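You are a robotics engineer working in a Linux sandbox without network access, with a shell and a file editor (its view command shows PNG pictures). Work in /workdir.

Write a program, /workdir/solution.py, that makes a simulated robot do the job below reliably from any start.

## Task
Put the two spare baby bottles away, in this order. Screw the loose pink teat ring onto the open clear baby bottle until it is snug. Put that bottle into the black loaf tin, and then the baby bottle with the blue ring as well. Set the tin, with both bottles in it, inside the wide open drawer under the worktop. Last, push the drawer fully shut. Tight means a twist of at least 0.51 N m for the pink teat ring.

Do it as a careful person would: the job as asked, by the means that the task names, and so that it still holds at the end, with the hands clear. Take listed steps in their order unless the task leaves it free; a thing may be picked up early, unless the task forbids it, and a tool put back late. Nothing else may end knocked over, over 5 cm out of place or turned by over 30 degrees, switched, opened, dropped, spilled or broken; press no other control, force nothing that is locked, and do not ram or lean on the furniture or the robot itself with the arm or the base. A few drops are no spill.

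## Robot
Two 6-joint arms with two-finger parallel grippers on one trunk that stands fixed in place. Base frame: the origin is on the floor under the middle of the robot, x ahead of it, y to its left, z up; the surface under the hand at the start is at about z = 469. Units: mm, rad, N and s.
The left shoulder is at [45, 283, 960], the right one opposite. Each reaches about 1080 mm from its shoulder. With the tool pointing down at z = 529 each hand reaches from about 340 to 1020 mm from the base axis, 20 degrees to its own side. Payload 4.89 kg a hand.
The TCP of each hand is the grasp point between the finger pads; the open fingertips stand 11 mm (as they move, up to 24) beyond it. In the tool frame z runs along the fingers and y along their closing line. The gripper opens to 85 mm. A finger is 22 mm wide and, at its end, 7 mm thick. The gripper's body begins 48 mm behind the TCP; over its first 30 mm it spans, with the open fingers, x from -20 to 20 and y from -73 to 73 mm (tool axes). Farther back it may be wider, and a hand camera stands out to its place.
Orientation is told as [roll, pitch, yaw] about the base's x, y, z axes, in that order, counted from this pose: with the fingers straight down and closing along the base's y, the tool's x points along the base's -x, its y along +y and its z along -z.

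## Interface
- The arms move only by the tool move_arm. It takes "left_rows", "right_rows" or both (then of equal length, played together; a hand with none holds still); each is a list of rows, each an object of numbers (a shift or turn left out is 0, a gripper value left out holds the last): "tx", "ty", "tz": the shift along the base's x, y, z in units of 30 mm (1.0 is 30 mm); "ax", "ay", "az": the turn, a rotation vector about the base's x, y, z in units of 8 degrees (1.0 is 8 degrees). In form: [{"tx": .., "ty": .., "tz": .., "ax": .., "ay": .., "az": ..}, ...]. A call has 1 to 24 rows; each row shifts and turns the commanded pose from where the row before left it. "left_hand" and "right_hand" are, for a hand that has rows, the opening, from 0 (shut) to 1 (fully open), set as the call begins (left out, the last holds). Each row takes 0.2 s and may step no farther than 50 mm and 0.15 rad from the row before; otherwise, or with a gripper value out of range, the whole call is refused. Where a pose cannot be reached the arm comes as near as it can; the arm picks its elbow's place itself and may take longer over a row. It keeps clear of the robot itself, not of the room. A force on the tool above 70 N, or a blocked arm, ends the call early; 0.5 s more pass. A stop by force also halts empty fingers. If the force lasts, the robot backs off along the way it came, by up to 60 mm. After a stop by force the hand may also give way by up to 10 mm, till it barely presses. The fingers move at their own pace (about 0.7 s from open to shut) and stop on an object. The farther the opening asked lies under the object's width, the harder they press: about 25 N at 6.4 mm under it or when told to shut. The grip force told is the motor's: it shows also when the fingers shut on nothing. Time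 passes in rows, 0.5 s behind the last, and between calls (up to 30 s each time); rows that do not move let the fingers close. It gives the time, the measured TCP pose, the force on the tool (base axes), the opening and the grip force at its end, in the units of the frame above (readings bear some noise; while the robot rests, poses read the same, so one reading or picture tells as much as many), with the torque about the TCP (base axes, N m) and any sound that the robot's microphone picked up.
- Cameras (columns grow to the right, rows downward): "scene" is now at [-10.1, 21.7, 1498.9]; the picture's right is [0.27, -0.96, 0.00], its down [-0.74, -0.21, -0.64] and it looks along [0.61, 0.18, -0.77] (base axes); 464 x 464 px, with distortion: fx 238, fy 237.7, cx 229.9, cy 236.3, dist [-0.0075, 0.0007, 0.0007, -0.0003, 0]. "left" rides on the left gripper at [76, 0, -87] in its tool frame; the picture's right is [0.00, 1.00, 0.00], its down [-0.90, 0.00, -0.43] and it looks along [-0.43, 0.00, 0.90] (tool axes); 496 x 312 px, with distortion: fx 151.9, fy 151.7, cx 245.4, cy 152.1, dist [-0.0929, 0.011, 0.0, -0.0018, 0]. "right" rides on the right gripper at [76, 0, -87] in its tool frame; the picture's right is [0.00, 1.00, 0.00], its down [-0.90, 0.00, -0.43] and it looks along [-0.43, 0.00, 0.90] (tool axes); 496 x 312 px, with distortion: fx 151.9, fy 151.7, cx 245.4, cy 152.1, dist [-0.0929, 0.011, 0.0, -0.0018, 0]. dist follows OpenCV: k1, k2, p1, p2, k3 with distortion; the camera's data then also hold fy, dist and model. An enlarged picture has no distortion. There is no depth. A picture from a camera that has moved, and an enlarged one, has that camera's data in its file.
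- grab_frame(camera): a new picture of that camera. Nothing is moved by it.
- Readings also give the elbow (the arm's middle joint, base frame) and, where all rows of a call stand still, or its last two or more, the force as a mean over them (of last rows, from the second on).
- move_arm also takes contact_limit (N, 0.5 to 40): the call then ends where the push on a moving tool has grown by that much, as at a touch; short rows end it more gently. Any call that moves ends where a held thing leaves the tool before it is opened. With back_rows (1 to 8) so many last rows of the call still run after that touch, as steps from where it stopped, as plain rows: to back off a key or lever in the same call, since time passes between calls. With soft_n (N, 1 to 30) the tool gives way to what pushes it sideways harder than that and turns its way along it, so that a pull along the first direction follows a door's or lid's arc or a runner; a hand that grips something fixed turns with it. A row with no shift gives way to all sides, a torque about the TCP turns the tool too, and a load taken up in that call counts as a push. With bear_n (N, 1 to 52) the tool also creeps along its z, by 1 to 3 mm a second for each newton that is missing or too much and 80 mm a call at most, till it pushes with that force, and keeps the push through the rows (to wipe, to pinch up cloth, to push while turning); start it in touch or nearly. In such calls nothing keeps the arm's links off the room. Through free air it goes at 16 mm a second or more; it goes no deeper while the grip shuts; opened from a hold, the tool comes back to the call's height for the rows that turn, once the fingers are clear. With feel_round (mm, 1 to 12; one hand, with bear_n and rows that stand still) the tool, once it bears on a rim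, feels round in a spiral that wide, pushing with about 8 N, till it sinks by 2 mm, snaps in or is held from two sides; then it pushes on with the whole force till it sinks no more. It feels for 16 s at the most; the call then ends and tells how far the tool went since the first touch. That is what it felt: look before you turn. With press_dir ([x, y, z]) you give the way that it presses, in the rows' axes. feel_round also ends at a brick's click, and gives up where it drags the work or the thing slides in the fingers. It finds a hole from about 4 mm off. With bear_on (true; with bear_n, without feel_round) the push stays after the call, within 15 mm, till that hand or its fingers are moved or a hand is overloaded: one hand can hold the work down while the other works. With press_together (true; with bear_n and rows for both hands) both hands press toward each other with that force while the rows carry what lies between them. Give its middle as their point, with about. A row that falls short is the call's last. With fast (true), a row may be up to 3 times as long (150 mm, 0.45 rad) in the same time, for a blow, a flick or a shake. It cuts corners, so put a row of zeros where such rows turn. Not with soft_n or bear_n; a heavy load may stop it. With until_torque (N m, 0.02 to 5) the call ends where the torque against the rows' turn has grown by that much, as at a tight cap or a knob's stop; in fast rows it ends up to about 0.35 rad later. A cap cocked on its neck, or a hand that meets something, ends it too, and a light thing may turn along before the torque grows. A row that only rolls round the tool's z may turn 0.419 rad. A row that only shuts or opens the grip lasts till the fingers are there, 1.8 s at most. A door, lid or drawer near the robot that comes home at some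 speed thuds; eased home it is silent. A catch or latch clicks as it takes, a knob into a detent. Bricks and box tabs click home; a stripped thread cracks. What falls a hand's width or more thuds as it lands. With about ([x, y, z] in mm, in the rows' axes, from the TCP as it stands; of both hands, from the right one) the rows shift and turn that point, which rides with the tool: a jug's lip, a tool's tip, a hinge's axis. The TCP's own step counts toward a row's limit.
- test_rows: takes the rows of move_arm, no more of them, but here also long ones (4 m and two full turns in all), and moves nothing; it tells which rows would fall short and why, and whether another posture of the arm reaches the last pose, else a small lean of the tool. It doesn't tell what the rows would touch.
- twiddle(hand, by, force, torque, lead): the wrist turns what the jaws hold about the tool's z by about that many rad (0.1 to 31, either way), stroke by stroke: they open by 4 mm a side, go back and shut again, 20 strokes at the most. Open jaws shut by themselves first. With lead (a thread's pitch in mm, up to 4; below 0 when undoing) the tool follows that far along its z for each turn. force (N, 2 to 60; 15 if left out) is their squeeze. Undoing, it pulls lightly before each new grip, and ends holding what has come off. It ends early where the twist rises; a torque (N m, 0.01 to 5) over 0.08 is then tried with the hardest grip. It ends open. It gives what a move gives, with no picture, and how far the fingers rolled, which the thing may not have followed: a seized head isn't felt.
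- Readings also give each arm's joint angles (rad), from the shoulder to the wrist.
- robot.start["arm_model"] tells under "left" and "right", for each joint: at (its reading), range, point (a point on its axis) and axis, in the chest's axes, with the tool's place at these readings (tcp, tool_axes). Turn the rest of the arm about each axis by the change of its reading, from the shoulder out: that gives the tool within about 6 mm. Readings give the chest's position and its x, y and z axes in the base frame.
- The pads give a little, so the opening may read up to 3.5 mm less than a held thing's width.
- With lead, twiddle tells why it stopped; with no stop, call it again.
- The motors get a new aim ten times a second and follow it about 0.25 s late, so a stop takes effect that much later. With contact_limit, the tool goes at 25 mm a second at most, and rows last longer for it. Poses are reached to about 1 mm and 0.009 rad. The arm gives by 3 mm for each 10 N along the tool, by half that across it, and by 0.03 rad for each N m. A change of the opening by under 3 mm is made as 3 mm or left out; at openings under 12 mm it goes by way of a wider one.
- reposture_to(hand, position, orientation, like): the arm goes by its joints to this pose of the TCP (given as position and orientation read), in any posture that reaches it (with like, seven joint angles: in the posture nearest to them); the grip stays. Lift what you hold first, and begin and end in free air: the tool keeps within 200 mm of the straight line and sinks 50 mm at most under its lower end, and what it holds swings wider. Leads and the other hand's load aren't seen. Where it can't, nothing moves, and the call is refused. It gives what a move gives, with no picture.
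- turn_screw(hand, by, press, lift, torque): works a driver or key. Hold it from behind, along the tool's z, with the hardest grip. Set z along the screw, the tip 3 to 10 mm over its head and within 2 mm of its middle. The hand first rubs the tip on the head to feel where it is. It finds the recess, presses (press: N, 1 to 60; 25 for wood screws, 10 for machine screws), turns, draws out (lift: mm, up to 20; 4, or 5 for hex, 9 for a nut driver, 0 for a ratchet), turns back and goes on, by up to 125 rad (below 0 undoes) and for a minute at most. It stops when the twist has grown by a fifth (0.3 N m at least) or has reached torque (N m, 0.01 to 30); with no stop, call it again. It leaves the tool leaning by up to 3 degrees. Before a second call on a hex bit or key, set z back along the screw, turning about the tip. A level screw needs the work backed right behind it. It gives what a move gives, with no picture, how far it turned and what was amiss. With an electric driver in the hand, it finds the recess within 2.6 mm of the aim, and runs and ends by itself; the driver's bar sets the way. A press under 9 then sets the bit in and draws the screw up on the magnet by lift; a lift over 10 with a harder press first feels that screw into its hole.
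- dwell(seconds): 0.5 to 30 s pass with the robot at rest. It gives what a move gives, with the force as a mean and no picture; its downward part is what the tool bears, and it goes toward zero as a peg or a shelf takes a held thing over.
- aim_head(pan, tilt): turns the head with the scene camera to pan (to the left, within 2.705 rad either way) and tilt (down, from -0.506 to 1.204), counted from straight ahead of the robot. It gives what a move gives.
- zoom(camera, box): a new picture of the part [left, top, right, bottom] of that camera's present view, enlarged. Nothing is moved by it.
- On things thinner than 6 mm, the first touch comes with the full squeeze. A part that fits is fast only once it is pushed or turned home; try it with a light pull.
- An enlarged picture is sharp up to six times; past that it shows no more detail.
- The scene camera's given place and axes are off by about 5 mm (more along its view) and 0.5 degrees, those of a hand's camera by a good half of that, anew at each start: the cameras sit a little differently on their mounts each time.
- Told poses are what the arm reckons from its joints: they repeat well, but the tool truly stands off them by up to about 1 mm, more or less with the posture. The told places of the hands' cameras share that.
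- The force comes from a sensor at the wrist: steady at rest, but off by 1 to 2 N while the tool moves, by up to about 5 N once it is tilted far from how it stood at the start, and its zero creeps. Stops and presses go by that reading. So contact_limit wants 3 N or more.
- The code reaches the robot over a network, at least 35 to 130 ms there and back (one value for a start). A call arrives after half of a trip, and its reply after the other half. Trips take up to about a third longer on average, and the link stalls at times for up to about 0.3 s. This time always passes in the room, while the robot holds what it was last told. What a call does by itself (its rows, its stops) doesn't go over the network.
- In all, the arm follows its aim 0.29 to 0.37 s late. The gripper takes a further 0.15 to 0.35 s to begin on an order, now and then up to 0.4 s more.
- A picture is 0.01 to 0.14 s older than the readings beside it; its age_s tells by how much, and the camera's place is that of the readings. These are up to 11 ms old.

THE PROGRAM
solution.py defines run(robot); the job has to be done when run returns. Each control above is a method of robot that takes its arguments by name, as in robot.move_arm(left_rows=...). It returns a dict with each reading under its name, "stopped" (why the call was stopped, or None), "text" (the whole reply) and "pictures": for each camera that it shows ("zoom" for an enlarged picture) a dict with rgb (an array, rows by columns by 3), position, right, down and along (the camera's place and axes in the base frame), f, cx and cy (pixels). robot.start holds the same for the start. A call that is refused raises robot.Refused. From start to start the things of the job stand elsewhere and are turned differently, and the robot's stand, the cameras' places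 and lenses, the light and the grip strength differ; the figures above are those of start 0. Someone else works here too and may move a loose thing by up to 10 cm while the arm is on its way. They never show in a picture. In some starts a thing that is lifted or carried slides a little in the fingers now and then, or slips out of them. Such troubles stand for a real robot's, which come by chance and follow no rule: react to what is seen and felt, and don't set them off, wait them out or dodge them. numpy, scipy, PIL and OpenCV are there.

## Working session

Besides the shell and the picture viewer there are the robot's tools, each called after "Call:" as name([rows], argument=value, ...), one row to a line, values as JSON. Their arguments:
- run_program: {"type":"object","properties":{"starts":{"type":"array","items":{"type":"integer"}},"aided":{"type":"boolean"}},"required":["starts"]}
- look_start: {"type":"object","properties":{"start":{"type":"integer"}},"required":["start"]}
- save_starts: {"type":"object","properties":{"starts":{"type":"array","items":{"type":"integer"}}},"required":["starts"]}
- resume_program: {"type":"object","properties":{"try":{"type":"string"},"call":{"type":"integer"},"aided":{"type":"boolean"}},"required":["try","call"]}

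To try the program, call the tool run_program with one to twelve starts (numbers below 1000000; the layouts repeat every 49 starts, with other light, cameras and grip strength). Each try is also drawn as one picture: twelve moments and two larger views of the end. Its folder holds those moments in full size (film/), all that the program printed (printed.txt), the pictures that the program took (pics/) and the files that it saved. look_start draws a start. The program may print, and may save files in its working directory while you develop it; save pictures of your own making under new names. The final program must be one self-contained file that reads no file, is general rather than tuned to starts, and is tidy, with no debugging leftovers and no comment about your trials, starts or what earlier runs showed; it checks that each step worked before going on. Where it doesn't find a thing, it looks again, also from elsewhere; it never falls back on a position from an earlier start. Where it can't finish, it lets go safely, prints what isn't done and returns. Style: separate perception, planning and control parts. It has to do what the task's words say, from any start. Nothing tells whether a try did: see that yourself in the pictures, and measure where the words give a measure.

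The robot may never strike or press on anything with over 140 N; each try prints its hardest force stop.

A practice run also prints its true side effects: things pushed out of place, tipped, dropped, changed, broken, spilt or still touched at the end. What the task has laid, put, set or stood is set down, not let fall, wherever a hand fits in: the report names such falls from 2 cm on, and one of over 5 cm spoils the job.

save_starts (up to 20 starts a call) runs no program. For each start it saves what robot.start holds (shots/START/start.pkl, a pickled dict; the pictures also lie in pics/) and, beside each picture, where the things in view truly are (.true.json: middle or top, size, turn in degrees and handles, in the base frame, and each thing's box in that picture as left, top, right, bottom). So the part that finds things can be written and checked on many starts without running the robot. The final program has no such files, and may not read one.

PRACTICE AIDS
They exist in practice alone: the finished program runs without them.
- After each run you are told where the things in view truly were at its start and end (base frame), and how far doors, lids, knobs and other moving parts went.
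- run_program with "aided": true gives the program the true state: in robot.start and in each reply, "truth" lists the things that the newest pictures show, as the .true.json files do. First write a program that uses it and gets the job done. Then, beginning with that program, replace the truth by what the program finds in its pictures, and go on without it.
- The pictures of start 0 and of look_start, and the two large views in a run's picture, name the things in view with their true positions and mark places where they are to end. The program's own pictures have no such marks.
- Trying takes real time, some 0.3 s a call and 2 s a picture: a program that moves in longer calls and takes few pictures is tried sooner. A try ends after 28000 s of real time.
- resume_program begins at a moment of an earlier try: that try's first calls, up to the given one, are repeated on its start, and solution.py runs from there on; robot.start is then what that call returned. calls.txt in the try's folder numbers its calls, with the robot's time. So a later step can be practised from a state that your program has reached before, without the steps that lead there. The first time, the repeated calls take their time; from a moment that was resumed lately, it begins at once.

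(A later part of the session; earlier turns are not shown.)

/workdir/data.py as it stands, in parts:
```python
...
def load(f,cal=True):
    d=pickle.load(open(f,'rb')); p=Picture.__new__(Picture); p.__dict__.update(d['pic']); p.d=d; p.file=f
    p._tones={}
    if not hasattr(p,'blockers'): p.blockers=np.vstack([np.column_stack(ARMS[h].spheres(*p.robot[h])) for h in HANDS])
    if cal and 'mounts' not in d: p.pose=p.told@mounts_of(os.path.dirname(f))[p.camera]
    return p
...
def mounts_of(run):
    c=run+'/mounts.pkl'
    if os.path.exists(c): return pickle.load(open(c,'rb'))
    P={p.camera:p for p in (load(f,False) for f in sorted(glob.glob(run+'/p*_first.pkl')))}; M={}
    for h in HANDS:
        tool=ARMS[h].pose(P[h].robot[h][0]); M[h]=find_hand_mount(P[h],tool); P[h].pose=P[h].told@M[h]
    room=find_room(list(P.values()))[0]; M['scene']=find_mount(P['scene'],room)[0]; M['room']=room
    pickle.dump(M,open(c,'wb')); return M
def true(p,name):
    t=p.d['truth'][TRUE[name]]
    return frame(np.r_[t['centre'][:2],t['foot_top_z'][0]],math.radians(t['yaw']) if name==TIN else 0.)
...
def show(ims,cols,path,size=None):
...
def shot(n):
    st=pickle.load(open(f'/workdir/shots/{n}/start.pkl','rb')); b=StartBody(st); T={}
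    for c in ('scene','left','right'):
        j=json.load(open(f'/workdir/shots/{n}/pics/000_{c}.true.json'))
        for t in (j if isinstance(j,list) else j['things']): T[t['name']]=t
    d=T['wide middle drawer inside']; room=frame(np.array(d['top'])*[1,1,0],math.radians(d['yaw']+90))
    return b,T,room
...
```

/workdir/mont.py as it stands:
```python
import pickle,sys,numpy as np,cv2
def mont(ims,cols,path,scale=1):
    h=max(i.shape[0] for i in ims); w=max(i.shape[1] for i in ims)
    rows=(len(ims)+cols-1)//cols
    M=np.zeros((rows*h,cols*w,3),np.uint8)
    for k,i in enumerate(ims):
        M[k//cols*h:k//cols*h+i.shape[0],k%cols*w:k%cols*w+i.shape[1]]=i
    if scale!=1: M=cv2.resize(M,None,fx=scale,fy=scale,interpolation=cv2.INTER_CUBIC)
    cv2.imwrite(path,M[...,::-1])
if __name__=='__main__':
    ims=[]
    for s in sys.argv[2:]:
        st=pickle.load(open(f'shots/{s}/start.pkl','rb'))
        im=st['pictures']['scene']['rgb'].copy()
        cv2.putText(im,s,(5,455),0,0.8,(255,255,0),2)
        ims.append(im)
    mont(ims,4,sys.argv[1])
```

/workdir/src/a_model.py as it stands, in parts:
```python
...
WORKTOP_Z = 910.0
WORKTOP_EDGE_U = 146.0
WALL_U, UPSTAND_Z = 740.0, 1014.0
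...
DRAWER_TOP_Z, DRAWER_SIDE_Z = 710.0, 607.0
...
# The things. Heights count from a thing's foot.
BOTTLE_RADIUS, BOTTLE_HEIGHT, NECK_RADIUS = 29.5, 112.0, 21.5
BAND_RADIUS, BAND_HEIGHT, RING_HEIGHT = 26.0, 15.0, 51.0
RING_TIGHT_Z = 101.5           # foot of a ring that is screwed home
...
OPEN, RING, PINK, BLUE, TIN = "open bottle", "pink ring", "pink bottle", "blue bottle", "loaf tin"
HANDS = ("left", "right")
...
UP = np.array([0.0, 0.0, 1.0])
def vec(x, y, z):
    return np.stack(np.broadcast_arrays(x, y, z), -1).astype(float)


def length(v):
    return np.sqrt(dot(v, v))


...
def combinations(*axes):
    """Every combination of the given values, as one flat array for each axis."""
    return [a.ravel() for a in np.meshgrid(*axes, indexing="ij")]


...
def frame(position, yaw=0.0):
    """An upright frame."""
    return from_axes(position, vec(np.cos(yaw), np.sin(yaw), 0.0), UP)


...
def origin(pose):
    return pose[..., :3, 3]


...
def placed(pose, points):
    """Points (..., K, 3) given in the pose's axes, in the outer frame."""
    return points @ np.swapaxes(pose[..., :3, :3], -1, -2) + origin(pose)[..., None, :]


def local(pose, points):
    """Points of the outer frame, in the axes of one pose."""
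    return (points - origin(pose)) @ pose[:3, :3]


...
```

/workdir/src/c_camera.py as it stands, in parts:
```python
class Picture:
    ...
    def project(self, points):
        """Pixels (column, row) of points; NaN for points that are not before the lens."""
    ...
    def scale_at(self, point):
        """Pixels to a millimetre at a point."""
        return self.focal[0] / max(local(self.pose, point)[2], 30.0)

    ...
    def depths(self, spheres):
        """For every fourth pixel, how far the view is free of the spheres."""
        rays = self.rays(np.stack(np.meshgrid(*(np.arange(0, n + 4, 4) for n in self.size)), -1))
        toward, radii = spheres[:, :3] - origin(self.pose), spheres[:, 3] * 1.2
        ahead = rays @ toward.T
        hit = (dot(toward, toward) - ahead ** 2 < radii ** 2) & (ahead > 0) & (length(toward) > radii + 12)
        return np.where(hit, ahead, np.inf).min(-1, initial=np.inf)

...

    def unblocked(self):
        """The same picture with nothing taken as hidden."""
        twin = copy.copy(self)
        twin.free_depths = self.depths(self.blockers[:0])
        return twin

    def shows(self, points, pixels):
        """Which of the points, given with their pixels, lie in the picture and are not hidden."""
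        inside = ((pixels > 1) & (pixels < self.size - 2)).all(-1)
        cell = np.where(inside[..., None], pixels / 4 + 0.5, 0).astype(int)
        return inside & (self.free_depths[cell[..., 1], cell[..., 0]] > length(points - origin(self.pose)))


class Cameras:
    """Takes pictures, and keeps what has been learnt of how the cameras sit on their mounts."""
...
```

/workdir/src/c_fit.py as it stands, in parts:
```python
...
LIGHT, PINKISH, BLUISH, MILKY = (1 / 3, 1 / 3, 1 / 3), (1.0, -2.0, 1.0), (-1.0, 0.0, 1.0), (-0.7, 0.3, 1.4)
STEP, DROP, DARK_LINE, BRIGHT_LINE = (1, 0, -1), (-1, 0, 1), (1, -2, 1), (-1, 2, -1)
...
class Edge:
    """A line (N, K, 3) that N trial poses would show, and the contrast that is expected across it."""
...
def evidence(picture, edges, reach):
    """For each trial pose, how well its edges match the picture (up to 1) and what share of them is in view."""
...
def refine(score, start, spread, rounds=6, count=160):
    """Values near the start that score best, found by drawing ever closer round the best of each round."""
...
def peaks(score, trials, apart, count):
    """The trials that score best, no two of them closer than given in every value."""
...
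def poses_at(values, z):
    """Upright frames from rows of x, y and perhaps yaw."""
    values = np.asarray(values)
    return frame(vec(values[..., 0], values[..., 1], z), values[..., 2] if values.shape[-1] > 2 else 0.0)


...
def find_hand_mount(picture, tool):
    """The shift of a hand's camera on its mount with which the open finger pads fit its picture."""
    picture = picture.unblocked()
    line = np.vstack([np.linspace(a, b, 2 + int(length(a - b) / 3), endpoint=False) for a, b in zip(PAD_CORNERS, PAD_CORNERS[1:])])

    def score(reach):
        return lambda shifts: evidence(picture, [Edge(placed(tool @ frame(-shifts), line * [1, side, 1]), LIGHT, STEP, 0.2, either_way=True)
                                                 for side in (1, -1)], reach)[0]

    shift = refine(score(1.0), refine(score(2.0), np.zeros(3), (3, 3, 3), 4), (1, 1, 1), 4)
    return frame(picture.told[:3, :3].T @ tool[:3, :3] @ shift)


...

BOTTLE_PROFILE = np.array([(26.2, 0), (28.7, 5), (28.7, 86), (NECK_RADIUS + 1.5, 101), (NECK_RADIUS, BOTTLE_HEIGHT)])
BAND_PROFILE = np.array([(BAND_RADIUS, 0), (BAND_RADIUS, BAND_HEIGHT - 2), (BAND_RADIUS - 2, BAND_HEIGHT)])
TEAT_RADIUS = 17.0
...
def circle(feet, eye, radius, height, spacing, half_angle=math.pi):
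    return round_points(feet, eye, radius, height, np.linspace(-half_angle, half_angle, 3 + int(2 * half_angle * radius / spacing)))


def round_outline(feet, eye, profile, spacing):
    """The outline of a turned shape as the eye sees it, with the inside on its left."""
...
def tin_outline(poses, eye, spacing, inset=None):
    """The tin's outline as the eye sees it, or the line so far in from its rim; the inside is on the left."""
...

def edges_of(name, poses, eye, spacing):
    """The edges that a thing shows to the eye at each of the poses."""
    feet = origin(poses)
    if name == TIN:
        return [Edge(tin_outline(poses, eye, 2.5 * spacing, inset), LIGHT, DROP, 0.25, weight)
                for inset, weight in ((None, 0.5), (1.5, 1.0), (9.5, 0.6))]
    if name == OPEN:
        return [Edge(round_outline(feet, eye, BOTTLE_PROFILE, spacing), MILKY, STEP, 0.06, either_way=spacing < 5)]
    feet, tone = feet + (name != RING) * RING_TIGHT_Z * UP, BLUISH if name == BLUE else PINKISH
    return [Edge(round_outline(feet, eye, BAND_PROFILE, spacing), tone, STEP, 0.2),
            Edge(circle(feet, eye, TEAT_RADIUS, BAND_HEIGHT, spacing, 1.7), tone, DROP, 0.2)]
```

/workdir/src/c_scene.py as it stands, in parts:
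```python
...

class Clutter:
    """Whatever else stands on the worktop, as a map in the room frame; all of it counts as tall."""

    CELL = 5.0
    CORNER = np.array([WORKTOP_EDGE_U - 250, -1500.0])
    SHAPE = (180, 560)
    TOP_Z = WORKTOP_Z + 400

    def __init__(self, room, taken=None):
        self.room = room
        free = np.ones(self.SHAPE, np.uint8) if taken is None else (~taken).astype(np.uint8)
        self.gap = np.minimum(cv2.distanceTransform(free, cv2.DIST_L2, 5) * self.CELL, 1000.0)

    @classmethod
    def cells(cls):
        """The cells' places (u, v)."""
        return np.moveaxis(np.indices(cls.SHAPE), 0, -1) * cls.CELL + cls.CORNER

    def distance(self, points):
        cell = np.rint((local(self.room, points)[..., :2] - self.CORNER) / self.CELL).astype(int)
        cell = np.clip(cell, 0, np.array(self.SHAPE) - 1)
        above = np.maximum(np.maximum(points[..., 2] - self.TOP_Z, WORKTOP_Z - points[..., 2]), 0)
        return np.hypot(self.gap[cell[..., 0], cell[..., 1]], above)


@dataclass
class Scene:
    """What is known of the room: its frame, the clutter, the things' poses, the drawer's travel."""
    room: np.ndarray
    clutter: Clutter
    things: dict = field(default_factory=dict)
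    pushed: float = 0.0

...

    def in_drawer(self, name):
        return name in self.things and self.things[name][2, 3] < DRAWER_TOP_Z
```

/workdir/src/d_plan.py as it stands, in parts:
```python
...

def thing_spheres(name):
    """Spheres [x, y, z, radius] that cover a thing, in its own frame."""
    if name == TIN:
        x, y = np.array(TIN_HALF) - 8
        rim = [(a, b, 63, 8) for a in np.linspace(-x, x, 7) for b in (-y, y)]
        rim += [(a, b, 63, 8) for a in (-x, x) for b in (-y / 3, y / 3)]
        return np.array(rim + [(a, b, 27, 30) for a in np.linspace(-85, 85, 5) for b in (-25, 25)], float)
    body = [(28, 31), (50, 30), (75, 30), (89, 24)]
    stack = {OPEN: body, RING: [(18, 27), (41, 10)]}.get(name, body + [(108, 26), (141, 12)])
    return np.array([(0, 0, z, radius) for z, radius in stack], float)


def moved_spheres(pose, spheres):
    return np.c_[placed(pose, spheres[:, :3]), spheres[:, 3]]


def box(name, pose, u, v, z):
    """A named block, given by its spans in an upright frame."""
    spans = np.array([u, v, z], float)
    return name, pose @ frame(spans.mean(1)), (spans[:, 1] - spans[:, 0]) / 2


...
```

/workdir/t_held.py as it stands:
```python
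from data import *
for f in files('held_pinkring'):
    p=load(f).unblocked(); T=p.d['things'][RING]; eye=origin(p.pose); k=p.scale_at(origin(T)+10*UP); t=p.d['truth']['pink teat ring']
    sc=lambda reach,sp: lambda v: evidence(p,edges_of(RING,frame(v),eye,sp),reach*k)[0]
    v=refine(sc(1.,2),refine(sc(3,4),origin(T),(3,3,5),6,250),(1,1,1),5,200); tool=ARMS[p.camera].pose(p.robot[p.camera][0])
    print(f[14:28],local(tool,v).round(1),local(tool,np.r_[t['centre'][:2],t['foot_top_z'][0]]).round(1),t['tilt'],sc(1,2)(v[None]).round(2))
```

```bash
cd /workdir
python3 - <<'E'
s=open('/workdir/src/c_fit.py').read()
a=s.index('def edges_of')
s=s[:a]+'''def edges_of(name, poses, eye, spacing):
    """The edges that a thing shows to the eye at each of the poses; the faint ones only at a fine spacing."""
    feet = origin(poses)
    if name == TIN:
        return [Edge(tin_outline(poses, eye, 2.5 * spacing, inset), LIGHT, DROP, 0.25, weight)
                for inset, weight in ((None, 0.5), (1.5, 1.0), (9.5, 0.6))[:3 if spacing < 15 else 1]]
    if name == OPEN:
        outline = Edge(round_outline(feet, eye, BOTTLE_PROFILE, spacing), MILKY, STEP, 0.06, either_way=spacing < 5)
        return [outline] + [Edge(circle(feet, eye, NECK_RADIUS - 0.5, BOTTLE_HEIGHT, spacing), LIGHT, BRIGHT_LINE, 0.05, 2.0)] * (spacing < 3)
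    feet, tone = feet + (name != RING) * RING_TIGHT_Z * UP, BLUISH if name == BLUE else PINKISH
    return [Edge(round_outline(feet, eye, BAND_PROFILE, spacing), tone, STEP, 0.2),
            Edge(circle(feet, eye, TEAT_RADIUS, BAND_HEIGHT, spacing, 1.7), tone, DROP, 0.2)]


@dataclass
class Match:
    """Where a thing fits some pictures best, how well, and how many pictures' worth of it is in view."""
    pose: np.ndarray
    quality: float
    seen: float


def locate(name, pictures, places, z):
    """The best fit of an upright thing at height z, searched from the trial places (x, y) or (x, y, yaw)."""
    middle = np.r_[places[:, :2].mean(0), z + 60]

    def judge(values, reach, spacing):
        poses = poses_at(values, z)
        return np.sum([evidence(picture, edges_of(name, poses, origin(picture.pose), spacing), max(1.4, reach * picture.scale_at(middle)))
                       for picture in pictures], 0)

    def score(reach, spacing):
        return lambda values: np.array([1.0, -0.15]) @ judge(values, reach, spacing)

    size = np.array([1.0, 1.0, 0.007])[:places.shape[1]]
    rough = peaks(score(8.0, 20.0) if name == TIN else score(5.0, 13.0), places, 25 * size, 4)
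    found = np.array([refine(score(3.0, 8.0), place, 5 * size, 3, 100) for place in rough])
    best = found[np.argmax(score(2.5, 6.0)(found))]
    best = refine(score(1.0, 4.0), refine(score(1.5, 4.0), best, 6 * size, 4, 200), 1.5 * size, 3, 100)
    match, seen = judge(best[None], 2.5, 6.0)[:, 0]
    return Match(poses_at(best, z), match / max(seen, 0.3), seen)


'''
s=s.replace("(NECK_RADIUS + 1.5, 101)","(NECK_RADIUS, 101)")
open('/workdir/src/c_fit.py','w').write(s)
s=open('/workdir/src/a_model.py').read()
s=s.replace("29.5, 112.0, 21.5","29.5, 112.0, 22.5")
open('/workdir/src/a_model.py','w').write(s)
E
cat > t_glob.py <<'E'
from data import *
import sys
def places(room,name,known):
    st=12. if name==TIN else 7.
    u,v=combinations(np.arange(170,715,st),np.arange(-850,350,st)); P=placed(room,vec(u,v,0))[:,:2]
    for k in known: P=P[length(P-origin(k)[:2])>45]
    if name==TIN:
        i,y=combinations(np.arange(len(P)),np.radians(np.arange(0,180,9.))); P=np.c_[P[i],y]
    return P
for r in sorted(glob.glob('/workdir/runs/01[56]_*'))[int(sys.argv[1])::2]:
    PS=[load(f) for f in sorted(glob.glob(r+'/p*_survey.pkl'))]; room=mounts_of(r)['room']; known=[]; out=r[-8:]
    for name in (TIN,BLUE,RING,OPEN,PINK):
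        t=time.time(); m=locate(name,PS,places(room,name,known if name==OPEN else []),910.); T=true(PS[-1],name); known.append(m.pose)
        e=length(origin(m.pose)-origin(T))
        s1=locate(name,PS[:1],places(room,name,[])[length(places(room,name,[])[:,:2]-origin(T)[:2])<100],910.)
        out+=f" | {name[:6]} e{e:.0f} q{m.quality:.2f} s{m.seen:.1f} {time.time()-t:.0f}s [{length(origin(s1.pose)-origin(T)):.0f} {s1.quality:.2f} {s1.seen:.1f}]"
    print(out,flush=True)
E
export OMP_NUM_THREADS=1; python3 t_glob.py 0 > o1 & python3 t_glob.py 1 > o2; wait; cat o1 o2
```

```text
5_start0 | loaf t e7 q0.49 s2.2 3s [9 0.62 1.0] | blue b e1 q0.54 s3.0 1s [1 0.54 1.0] | pink r e1 q0.49 s2.4 1s [7 0.51 1.0] | open b e4 q0.53 s3.0 1s [10 0.63 1.0] | pink b e564 q0.00 s0.0 1s [95 0.10 1.0]
_start50 | loaf t e2 q0.56 s3.0 3s [2 0.61 1.0] | blue b e6 q0.51 s3.0 1s [16 0.53 1.0] | pink r e1 q0.49 s2.5 1s [2 0.51 1.0] | open b e378 q0.55 s3.0 1s [4 0.67 1.0] | pink b e599 q0.00 s0.0 1s [45 0.11 1.0]
_start61 | loaf t e2 q0.50 s2.6 3s [0 0.58 1.0] | blue b e1 q0.55 s2.0 1s [6 0.58 1.0] | pink r e1 q0.55 s2.5 1s [3 0.52 1.0] | open b e1 q0.73 s3.0 1s [2 0.80 1.0] | pink b e364 q0.16 s2.4 1s [90 0.18 1.0]
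_start67 | loaf t e6 q0.50 s3.0 3s [9 0.61 1.0] | blue b e2 q0.53 s3.0 1s [3 0.51 1.0] | pink r e2 q0.48 s2.6 1s [6 0.50 1.0] | open b e3 q0.64 s3.0 1s [5 0.71 1.0] | pink b e310 q0.15 s2.9 1s [90 0.11 1.0]
_start71 | loaf t e3 q0.63 s3.0 3s [5 0.63 1.0] | blue b e2 q0.53 s2.4 1s [12 0.57 1.0] | pink r e2 q0.52 s2.0 1s [3 0.54 1.0] | open b e3 q0.68 s3.0 1s [4 0.78 1.0] | pink b e490 q0.18 s2.0 1s [111 0.10 1.0]
_start81 | loaf t e4 q0.59 s2.0 3s [86 0.00 0.0] | blue b e3 q0.62 s2.0 1s [102 0.00 0.0] | pink r e4 q0.43 s2.8 1s [7 0.53 1.0] | open b e3 q0.48 s2.9 1s [6 0.74 1.0] | pink b e825 q0.00 s0.0 0s [64 0.15 1.0]
_start89 | loaf t e2 q0.62 s3.0 3s [3 0.63 1.0] | blue b e3 q0.52 s2.9 1s [4 0.58 0.9] | pink r e1 q0.51 s2.6 1s [3 0.53 1.0] | open b e2 q0.34 s3.0 1s [10 0.55 1.0] | pink b e324 q0.14 s3.0 1s [119 0.13 1.0]
5_start7 | loaf t e3 q0.58 s3.0 3s [2 0.63 1.0] | blue b e1 q0.53 s3.0 1s [1 0.55 1.0] | pink r e1 q0.41 s2.7 1s [3 0.52 1.0] | open b e584 q-0.09 s3.0 1s [7 0.74 1.0] | pink b e821 q0.00 s0.0 1s [83 0.19 1.0]
_start54 | loaf t e6 q0.52 s3.0 3s [8 0.58 1.0] | blue b e5 q0.49 s2.2 1s [10 0.34 0.5] | pink r e3 q0.44 s2.5 1s [7 0.52 1.0] | open b e4 q0.53 s3.0 1s [5 0.59 1.0] | pink b e285 q0.17 s3.0 0s [102 0.07 1.0]
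_start66 | loaf t e1 q0.64 s1.8 3s [44 0.23 0.2] | blue b e1 q0.56 s2.0 1s [99 0.00 0.0] | pink r e2 q0.49 s2.8 1s [4 0.51 1.0] | open b e2 q0.63 s2.7 1s [5 0.64 0.7] | pink b e709 q0.00 s0.0 1s [28 0.02 0.0]
_start70 | loaf t e1 q0.60 s3.0 3s [1 0.59 1.0] | blue b e2 q0.62 s2.4 1s [3 0.53 1.0] | pink r e2 q0.51 s3.0 1s [1 0.51 1.0] | open b e1 q0.64 s3.0 1s [2 0.70 1.0] | pink b e301 q0.15 s2.4 1s [77 0.11 1.0]
_start72 | loaf t e4 q0.65 s2.0 3s [79 0.06 0.1] | blue b e3 q0.58 s2.0 1s [101 0.00 0.0] | pink r e5 q0.48 s2.8 1s [9 0.53 1.0] | open b e10 q0.47 s3.0 1s [13 0.67 1.0] | pink b e774 q0.04 s0.1 1s [97 0.17 1.0]
_start84 | loaf t e0 q0.60 s3.0 3s [4 0.65 1.0] | blue b e3 q0.56 s1.6 1s [7 0.57 1.0] | pink r e1 q0.52 s2.8 1s [2 0.52 1.0] | open b e444 q0.12 s3.0 1s [2 0.67 1.0] | pink b e103 q0.00 s0.0 0s [104 0.00 0.0]
_start94 | loaf t e0 q0.55 s3.0 3s [2 0.57 1.0] | blue b e4 q0.53 s2.0 1s [10 0.56 1.0] | pink r e1 q0.52 s2.8 1s [3 0.52 1.0] | open b e1 q0.68 s3.0 1s [2 0.72 1.0] | pink b e482 q0.00 s0.0 0s [106 0.11 1.0]
```

```bash
cd /workdir; sed -i 's/^for r in sorted/if __name__=="__main__":\n for r in sorted/' t_glob.py; cat > t_v1.py <<'E'
from t_glob import *
ims=[]
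for r in ('015_start7','016_start50','016_start84','016_start89'):
    r='/workdir/runs/'+r; PS=[load(f) for f in sorted(glob.glob(r+'/p*_survey.pkl'))]; room=mounts_of(r)['room']; T=true(PS[-1],OPEN)
    known=[true(PS[-1],n) for n in (TIN,BLUE,RING)]
    m=locate(OPEN,PS,places(room,OPEN,known),910.)
    print(r[-8:],local(room,origin(T)).round(),local(room,origin(m.pose)).round(),[[round(float(evidence(p,edges_of(OPEN,x[None],origin(p.pose),sp),max(1.4,re*p.scale_at(origin(T))))[0][0]),2) for p in PS] for x in (T,m.pose) for re,sp in ((5,13),(2.5,6))])
    for p in PS:
        c=p.project(origin(T)+55*UP); im=cv2.getRectSubPix(p.rgb,(70,70),tuple(map(float,c))); ims.append(cv2.resize(im,None,fx=3,fy=3,interpolation=cv2.INTER_CUBIC))
show(ims,6,'a.png')
E
python3 t_v1.py
```

```text
5_start7 [223. -35. 910.] [706. 293. 910.] [[0.77, 0.25, 0.1], [0.7, 0.19, 0.07], [0.13, -0.13, -0.04], [-0.0, -0.08, -0.19]]
_start50 [ 256. -242.  910.] [ 563. -464.  910.] [[0.7, 0.13, 0.15], [0.64, 0.08, 0.11], [0.47, 0.75, 0.76], [0.37, 0.59, 0.68]]
_start84 [213. 163. 910.] [650. 246. 910.] [[0.71, 0.09, 0.0], [0.65, 0.08, 0.0], [0.03, 0.23, 0.31], [0.0, 0.05, 0.31]]
_start89 [ 370. -132.  910.] [ 368. -134.  910.] [[0.48, 0.4, 0.38], [0.43, 0.35, 0.32], [0.45, 0.39, 0.33], [0.4, 0.34, 0.28]]
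```

View /workdir/view/a.png

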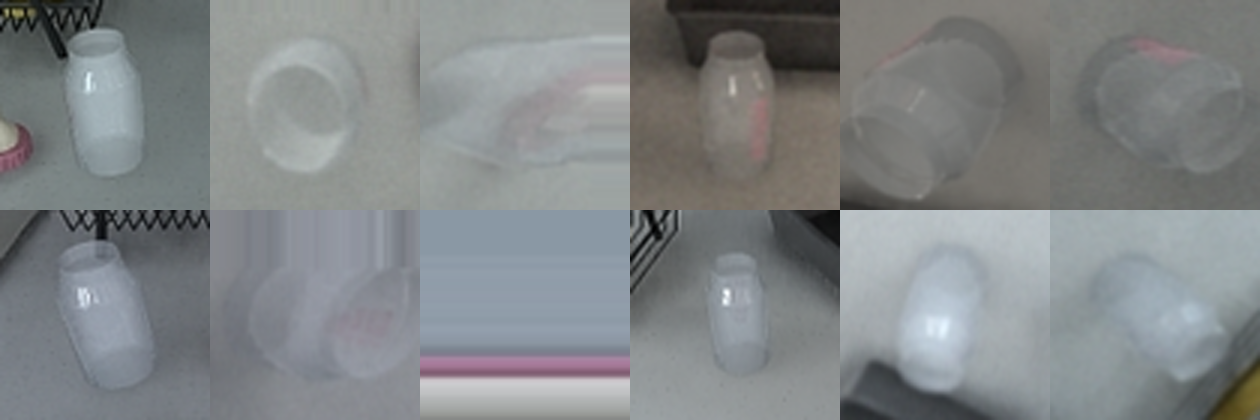

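```bash
cd /workdir; cat > t_open2.py <<'E'
from t_glob import *
import sys
O=lambda f,e,s: round_outline(f,e,BOTTLE_PROFILE,s)
M={'milky':lambda o:[Edge(o,MILKY,STEP,.06)],'blue.02':lambda o:[Edge(o,BLUISH,STEP,.02)],'blue.04':lambda o:[Edge(o,BLUISH,STEP,.04)],
'light':lambda o:[Edge(o,LIGHT,STEP,.05)],'abs':lambda o:[Edge(o,LIGHT,STEP,.03,1,True)],'b-g':lambda o:[Edge(o,(-.5,-.5,1.),STEP,.02)],'m2':lambda o:[Edge(o,(-.9,.1,1.1),STEP,.03)]}
R={}
for r in sorted(glob.glob('/workdir/runs/01[56]_*'))[int(sys.argv[1])::2]:
    PS=[load(f) for f in sorted(glob.glob(r+'/p*_survey.pkl'))]; room=mounts_of(r)['room']; T=true(PS[-1],OPEN)
    P=places(room,OPEN,[true(PS[-1],BLUE)]); P=P[length(P-origin(true(PS[-1],BLUE))[:2])>60]; f=vec(P[:,0],P[:,1],910)
    os_=[O(f,origin(p.pose),10) for p in PS]
    R[r[-7:]]=(length(P-origin(T)[:2]),{k:np.array([evidence(p,mk(o),max(1.4,4.5*p.scale_at(f.mean(0)))) for p,o in zip(PS,os_)],np.float32) for k,mk in M.items()})
pickle.dump(R,open(f'o{sys.argv[1]}.pkl','wb'))
E
export OMP_NUM_THREADS=1; python3 t_open2.py 0 & python3 t_open2.py 1; wait; cat > t_open3.py <<'E'
import pickle,numpy as np
R={**pickle.load(open('o0.pkl','rb')),**pickle.load(open('o1.pkl','rb'))}
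np.set_printoptions(linewidth=200,precision=0,suppress=True)
for mix,base in (({'milky':1},.15),({'blue.02':1},.1),({'blue.04':1},.1),({'b-g':1},.1),({'m2':1},.1),({'light':1},.1),({'blue.02':.5,'light':.5},.1),({'blue.02':.65,'light':.35},.1),({'b-g':.65,'light':.35},.1),({'blue.02':.7,'abs':.3},.2)):
  for views,lab in (([0,1,2],'all'),([1,2],'hands'),([0],'scene')):
    t=[];f=[]
    for d,E in R.values():
        s=sum(w*(E[k][views,0]-base*E[k][views,1]).sum(0) for k,w in mix.items())/len(views); t.append(s[d<14].max()); f.append(s[d>45].max())
    t,f=np.array(t),np.array(f)
    print(mix if lab=='all' else '     ',lab,'true min %.2f med %.2f false max %.2f med %.2f'%(t.min(),np.median(t),f.max(),np.median(f)),'margins',np.sort(t-f)[:5]*100)
E
python3 t_open3.py
```

```text
{'milky': 1} all true min 0.15 med 0.39 false max 0.28 med 0.21 margins [-5. -2.  3.  5.  6.]
      hands true min -0.01 med 0.37 false max 0.43 med 0.30 margins [-44. -32. -24. -17.  -7.]
      scene true min 0.38 med 0.54 false max 0.48 med 0.40 margins [-5. -0.  2.  4.  7.]
{'blue.02': 1} all true min 0.16 med 0.36 false max 0.23 med 0.17 margins [-2. -1.  3.  5. 14.]
      hands true min 0.07 med 0.34 false max 0.25 med 0.21 margins [-17. -12.  -6.  -1.  11.]
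      scene true min 0.19 med 0.39 false max 0.43 med 0.38 margins [-12. -10.  -7.  -6.  -3.]
{'blue.04': 1} all true min 0.08 med 0.23 false max 0.18 med 0.12 margins [-6. -3. -2. -0.  4.]
      hands true min 0.02 med 0.20 false max 0.20 med 0.14 margins [-14. -13.  -8.  -3.   4.]
      scene true min 0.10 med 0.23 false max 0.36 med 0.33 margins [-18. -14. -12. -11. -11.]
{'b-g': 1} all true min 0.13 med 0.33 false max 0.22 med 0.16 margins [-5. -2.  2.  6. 11.]
      hands true min 0.07 med 0.31 false max 0.23 med 0.19 margins [-16. -12.  -9.   1.  12.]
      scene true min 0.18 med 0.38 false max 0.43 med 0.37 margins [-13. -11. -11.  -2.  -2.]
{'m2': 1} all true min 0.19 med 0.45 false max 0.33 med 0.25 margins [-2. -2.  6.  8. 11.]
      hands true min 0.05 med 0.47 false max 0.46 med 0.31 margins [-37. -25. -20. -11.  -1.]
      scene true min 0.39 med 0.55 false max 0.53 med 0.47 margins [-7. -3. -3.  2.  7.]
{'light': 1} all true min 0.12 med 0.38 false max 0.35 med 0.28 margins [-13. -10.  -9.  -9.   4.]
      hands true min -0.04 med 0.35 false max 0.49 med 0.38 margins [-49. -43. -29. -19. -17.]
      scene true min 0.37 med 0.56 false max 0.55 med 0.45 margins [-10.  -6.  -2.  -2.   3.]
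{'blue.02': 0.5, 'light': 0.5} all true min 0.15 med 0.36 false max 0.19 med 0.12 margins [ 6.  7. 10. 11. 19.]
      hands true min 0.03 med 0.35 false max 0.23 med 0.18 margins [-17. -14.  -9.   2.   2.]
      scene true min 0.35 med 0.48 false max 0.39 med 0.31 margins [ 8.  8.  9. 10. 11.]
{'blue.02': 0.65, 'light': 0.35} all true min 0.16 med 0.35 false max 0.17 med 0.10 margins [ 9.  9. 12. 14. 18.]
      hands true min 0.04 med 0.33 false max 0.20 med 0.14 margins [-7. -6. -5.  5. 12.]
      scene true min 0.34 med 0.45 false max 0.36 med 0.29 margins [ 6.  9. 11. 11. 11.]
{'b-g': 0.65, 'light': 0.35} all true min 0.14 med 0.32 false max 0.17 med 0.10 margins [ 7.  8. 13. 16. 16.]
      hands true min 0.03 med 0.32 false max 0.19 med 0.14 margins [-10.  -6.  -4.   5.   9.]
      scene true min 0.31 med 0.43 false max 0.33 med 0.28 margins [ 9.  9.  9. 12. 13.]
{'blue.02': 0.7, 'abs': 0.3} all true min 0.14 med 0.33 false max 0.24 med 0.20 margins [-7. -4. -2. -1.  7.]
      hands true min 0.06 med 0.32 false max 0.26 med 0.22 margins [-20. -15.  -9.  -3.   3.]
      scene true min 0.26 med 0.37 false max 0.39 med 0.36 margins [-7. -6. -3. -2. -1.]
```

```bash
cd /workdir; python3 - <<'E'
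s=open('/workdir/src/c_fit.py').read()
a=s.index("    if name == OPEN:\n        outline"); b=s.index("    feet, tone = feet")
s=s[:a]+'''    if name == OPEN:
        outline, rim = round_outline(feet, eye, BOTTLE_PROFILE, spacing), circle(feet, eye, NECK_RADIUS - 0.5, BOTTLE_HEIGHT, spacing)
        if spacing < 5:
            return [Edge(outline, MILKY, STEP, 0.06, either_way=True), Edge(rim, LIGHT, BRIGHT_LINE, 0.05, 2.0 if spacing < 3 else 0.5)]
        return [Edge(outline, BLUISH, STEP, 0.02, 0.65), Edge(outline, LIGHT, STEP, 0.05, 0.35)]
'''+s[b:]
s=s.replace("np.array([1.0, -0.15]) @","np.array([1.0, -0.1]) @")
s=s.replace("    picture = picture.unblocked()\n","    picture = picture.hidden_by(np.zeros((0, 4)))\n")
s=s.replace('''def locate(name, pictures, places, z):
    """The best fit of an upright thing at height z, searched from the trial places (x, y) or (x, y, yaw)."""''','''def locate(name, pictures, places, z):
    """The best fit of an upright thing at height z, near one of the trial places (x, y) or (x, y, yaw)."""''')
s=s.replace("    best = found[np.argmax(score(2.5, 6.0)(found))]\n","""    found = np.where([[length(places[:, :2] - place[:2]).min() < 12] for place in found], found, rough)
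    best = found[np.argmax(score(2.5, 6.0)(found))]
""")
open('/workdir/src/c_fit.py','w').write(s)
s=open('/workdir/src/c_camera.py').read()
a=s.index("    def unblocked"); b=s.index("    def shows")
s=s[:a]+'''    def hidden_by(self, spheres):
        """The same picture with other spheres standing in the way."""
        twin = copy.copy(self)
        twin.blockers, twin.free_depths = spheres, self.depths(spheres)
        return twin

'''+s[b:]
open('/workdir/src/c_camera.py','w').write(s)
E
sed -i 's/.unblocked()/.hidden_by(np.zeros((0,4)))/' t_held.py
cat > t_top.py <<'E'
from data import *
def top(p,room):
    u,v=np.meshgrid(np.arange(740,140,-4.),np.arange(700,-1100,-4.),indexing='ij'); pts=placed(room,vec(u,v,910)); px=p.project(pts).astype(np.float32)
    im=cv2.remap(p.rgb,np.nan_to_num(px,nan=-9),None,cv2.INTER_LINEAR); im[~p.shows(pts,px)]=(90,0,0); return im
ims=[]
for r in ('016_start71','016_start70','016_start54'):
    r='/workdir/runs/'+r; ims+=[top(load(f),mounts_of(r)['room']) for f in sorted(glob.glob(r+'/p*_survey.pkl'))]
show(ims,3,'a.png')
E
python3 t_top.py
```

```text
(no output)
```

View /workdir/view/a.png

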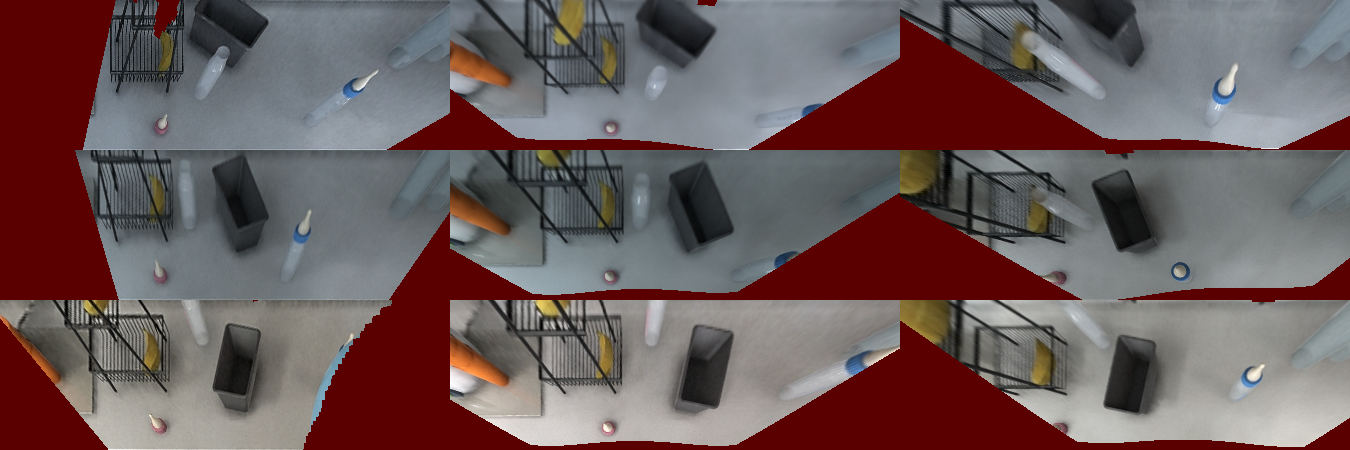

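```bash
cd /workdir; cat > t_v1.py <<'E'
from data import *
def top(p,room):
    u,v=np.meshgrid(np.arange(740,140,-4.),np.arange(700,-1100,-4.),indexing='ij'); pts=placed(room,vec(u,v,910)); px=p.project(pts).astype(np.float32)
    im=cv2.remap(p.rgb,np.nan_to_num(px,nan=-9),None,cv2.INTER_LINEAR); ok=p.shows(pts,px); im[~ok]=(90,0,0); return im,ok&(u<340)&(u>165)&(v<250)&(v>-750)
R=[]
for n in range(52):
    b,T,room=shot(n); p=Cameras(b).plain['scene']; im,ok=top(p,room); L=np.log(cv2.GaussianBlur(im,(0,0),2).astype(float)+10)[cv2.erode(ok.astype(np.uint8),np.ones((7,7)))>0]
    l=L.mean(1); c=L[:,2]-L[:,0]; R.append((np.percentile(l,97)-np.percentile(l,25),np.percentile(c,85)-np.percentile(c,3),n,im,np.exp(np.median(l))-10))
print(sorted([round(r[0],2) for r in R])[::5],sorted([round(r[1],2) for r in R])[::5],sorted([round(r[4]) for r in R])[::5])
a=sorted(R,key=lambda r:-r[0])[:6]+sorted(R,key=lambda r:-r[1])[:3]; print([(r[2],round(r[0],2),round(r[1],2)) for r in a])
show([r[3] for r in a],3,'a.png')
E
python3 t_v1.py
```

```text
[np.float64(0.09), np.float64(0.12), np.float64(0.14), np.float64(0.15), np.float64(0.17), np.float64(0.18), np.float64(0.2), np.float64(0.23), np.float64(0.25), np.float64(0.27), np.float64(0.78)] [np.float64(0.02), np.float64(0.07), np.float64(0.07), np.float64(0.08), np.float64(0.08), np.float64(0.08), np.float64(0.09), np.float64(0.09), np.float64(0.09), np.float64(0.1), np.float64(0.13)] [106, 116, 120, 125, 128, 131, 135, 140, 147, 156, 164]
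[(0, np.float64(0.8), np.float64(0.08)), (27, np.float64(0.78), np.float64(0.1)), (49, np.float64(0.7), np.float64(0.09)), (33, np.float64(0.54), np.float64(0.09)), (15, np.float64(0.46), np.float64(0.07)), (14, np.float64(0.45), np.float64(0.08)), (17, np.float64(0.12), np.float64(0.15)), (23, np.float64(0.11), np.float64(0.13)), (32, np.float64(0.17), np.float64(0.13))]
```

View /workdir/view/a.png

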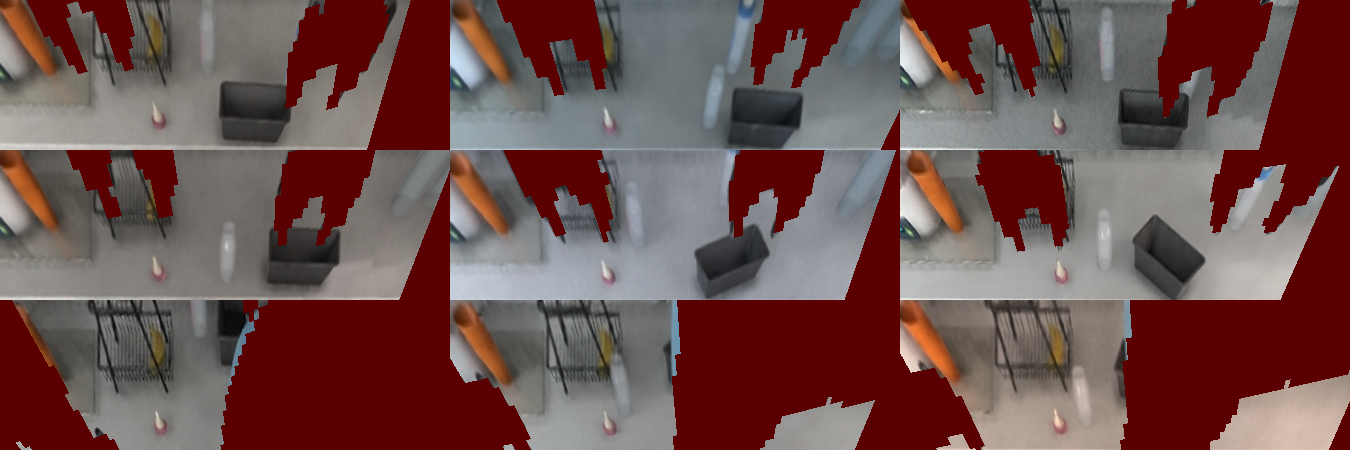

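```bash
cd /workdir; python3 - <<'E'
s=open('/workdir/src/c_scene.py').read()
a=s.index('class Clutter:'); b=s.index('@dataclass')
s=s[:a]+'''class Clutter:
    """Whatever else stands on the worktop, as a map of heights in the room frame."""

    CELL, STOREY, TALLEST = 5.0, 10.0, 400.0
    CORNER = np.array([WORKTOP_EDGE_U - 200, -1500.0])
    SHAPE = (160, 520)

    def __init__(self, room, heights):
        self.room, self.heights = room, heights
        levels = np.arange(0.0, self.TALLEST + 200, self.STOREY, dtype=np.float32)
        self.gaps = np.full(self.SHAPE + levels.shape, 1000.0, np.float32)
        for height in np.unique(heights[heights > 0]):
            beside = cv2.distanceTransform(np.uint8(heights < height), cv2.DIST_L2, 5) * self.CELL
            np.minimum(self.gaps, np.hypot(beside[..., None], np.maximum(levels - np.float32(height), 0)), out=self.gaps)

    @classmethod
    def cells(cls):
        """The cells' places on the worktop."""
        u, v = np.indices(cls.SHAPE) * cls.CELL + cls.CORNER[:, None, None]
        return vec(u, v, WORKTOP_Z)

    @classmethod
    def cell_of(cls, places):
        return tuple(np.moveaxis(np.clip(np.rint((places - cls.CORNER) / cls.CELL), 0, np.array(cls.SHAPE) - 1).astype(int), -1, 0))

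    def distance(self, points):
        high = points[..., 2] - WORKTOP_Z
        level = np.clip(np.rint(high / self.STOREY), 0, self.gaps.shape[2] - 1).astype(int)
        return np.hypot(self.gaps[self.cell_of(local(self.room, points)[..., :2]) + (level,)], np.minimum(high, 0))


'''+s[b:]
open('/workdir/src/c_scene.py','w').write(s)
# move thing_spheres / moved_spheres to the scene part
d=open('/workdir/src/d_plan.py').read()
a=d.index('def thing_spheres'); b=d.index('def box(')
blk=d[a:b]; d=d[:a]+d[b:]
open('/workdir/src/d_plan.py','w').write(d)
s=open('/workdir/src/c_scene.py').read()
s=s.replace('class Clutter:',blk+'class Clutter:')
s=s.replace('''    def in_drawer(self, name):
        return name in self.things and self.things[name][2, 3] < DRAWER_TOP_Z
''','''    def in_drawer(self, name):
        return name in self.things and self.things[name][2, 3] < DRAWER_TOP_Z

    def spheres(self, besides=()):
        """Spheres that cover the things."""
        return np.vstack([np.zeros((0, 4))] + [moved_spheres(pose, thing_spheres(name))
                                               for name, pose in self.things.items() if name not in besides])
''')
open('/workdir/src/c_scene.py','w').write(s)
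E
cat >> src/c_fit.py <<'E'
# ---- the clutter

def disc(radius):
    return cv2.getStructuringElement(cv2.MORPH_ELLIPSE, (2 * round(radius / Clutter.CELL) + 1,) * 2)


def worktop_view(picture, scene):
    """Three masks of the clutter map's cells: seen bare, seen covered by something strange, covered by a known thing."""
    cells = Clutter.cells()
    points = placed(scene.room, cells)
    pixels = picture.project(points).astype(np.float32)
    in_view = picture.shows(points, pixels) & (np.abs(cells[..., 0] - (WORKTOP_EDGE_U + WALL_U) / 2) < (WALL_U - WORKTOP_EDGE_U) / 2 - 12)
    shown = in_view & picture.hidden_by(scene.spheres() + [0, 0, 0, 5]).shows(points, pixels)
    if shown.sum() < 500:
        return np.zeros((3,) + Clutter.SHAPE, bool)

    def unusual(tone, blur):
        """The tone at each cell, less what is usual for some way round it."""
        values = cv2.remap(picture.tone(tone, blur), np.nan_to_num(pixels), None, cv2.INTER_LINEAR)
        values = np.where(shown, values - np.median(values[shown]), 0).astype(np.float32)
        return values - (cv2.medianBlur(np.uint8(np.clip(128 + 400 * values, 0, 255)), 81) - np.float32(128)) / 400

    light, blue, pink = unusual(LIGHT, 0.5), unusual(BLUISH, 1.5), unusual(PINKISH, 1.5)
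    wiry = cv2.morphologyEx(light, cv2.MORPH_BLACKHAT, disc(10)) > 0.25
    strange = shown & (wiry | (light < -0.65) | (blue > 0.07) | (np.hypot(blue, pink) > 0.3))
    strange = cv2.morphologyEx(np.uint8(strange), cv2.MORPH_CLOSE, disc(35))
    strange = cv2.dilate(strange, disc(5 if picture.camera in HANDS else 10)) > 0
    return shown & ~strange, shown & strange, in_view & ~shown


def map_clutter(pictures, scene):
    """How high something strange may stand at each cell: up to where a camera saw bare worktop past it."""
    cells = Clutter.cells()
    bare, strange, covered = np.stack([worktop_view(picture, scene) for picture in pictures], 1)
    taken = ~bare.any(0) & (strange.any(0) | ~covered.any(0)) & (cells[..., 0] > WORKTOP_EDGE_U + 40)
    for x, y, _, radius in moved_spheres(np.linalg.inv(scene.room), scene.spheres()):
        taken &= length(cells[..., :2] - [x, y]) > radius + 15
    heights = np.where(cv2.morphologyEx(np.uint8(taken), cv2.MORPH_OPEN, disc(5)) > 0, Clutter.TALLEST, 0.0)
    for picture, seen_bare in zip(pictures, bare):
        eye = local(scene.room, origin(picture.pose)) - [0, 0, WORKTOP_Z]
        for height in np.arange(80.0, eye[2] - 60, 40.0):
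            passed = seen_bare[Clutter.cell_of(eye[:2] + (cells[..., :2] - eye[:2]) * eye[2] / (eye[2] - height))]
            heights[passed] = np.minimum(heights[passed], height)
    return Clutter(scene.room, heights)


E
cat > t_clut.py <<'E'
from data import *
import sys
def cmap(r):
    PS=[load(f) for t in ('first','head','survey') for f in sorted(glob.glob(r+f'/p*_{t}.pkl'))]; room=mounts_of(r)['room']
    sc=Scene(room,None,{n:true(PS[-1],n) for n in (OPEN,RING,BLUE,TIN)}); return map_clutter(PS,sc),sc,PS[-1].d['room']
def pic(c,sc,troom):
    im=cv2.applyColorMap(np.uint8(c.heights/400*255),cv2.COLORMAP_JET)[...,::-1].copy(); im[c.heights==0]=255
    P=lambda q:tuple(int(x) for x in np.rint((q[:2]-Clutter.CORNER)/5)[::-1])
    for s in moved_spheres(np.linalg.inv(sc.room),sc.spheres()): cv2.circle(im,P(s),int(s[3]/5),(0,160,0),-1)
    cv2.polylines(im,[np.array([P(local(sc.room,q)) for q in placed(troom,vec([365,365,576,576],[1,269,269,1],910))])],True,(255,0,255))
    return np.pad(im[38:,50:450][::-1,::-1],((2,2),(2,2),(0,0)))
if __name__=='__main__':
    ims=[]
    for r in sorted(glob.glob('/workdir/runs/'+sys.argv[1])):
        t=time.time(); ims.append(pic(*cmap(r))); cv2.putText(ims[-1],r[-2:],(5,120),0,.5,(0,0,0))
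    print(time.time()-t); show(ims,4,'a.png')
E
python3 t_clut.py '01[56]_*'
```

```text
0.7789781093597412
```

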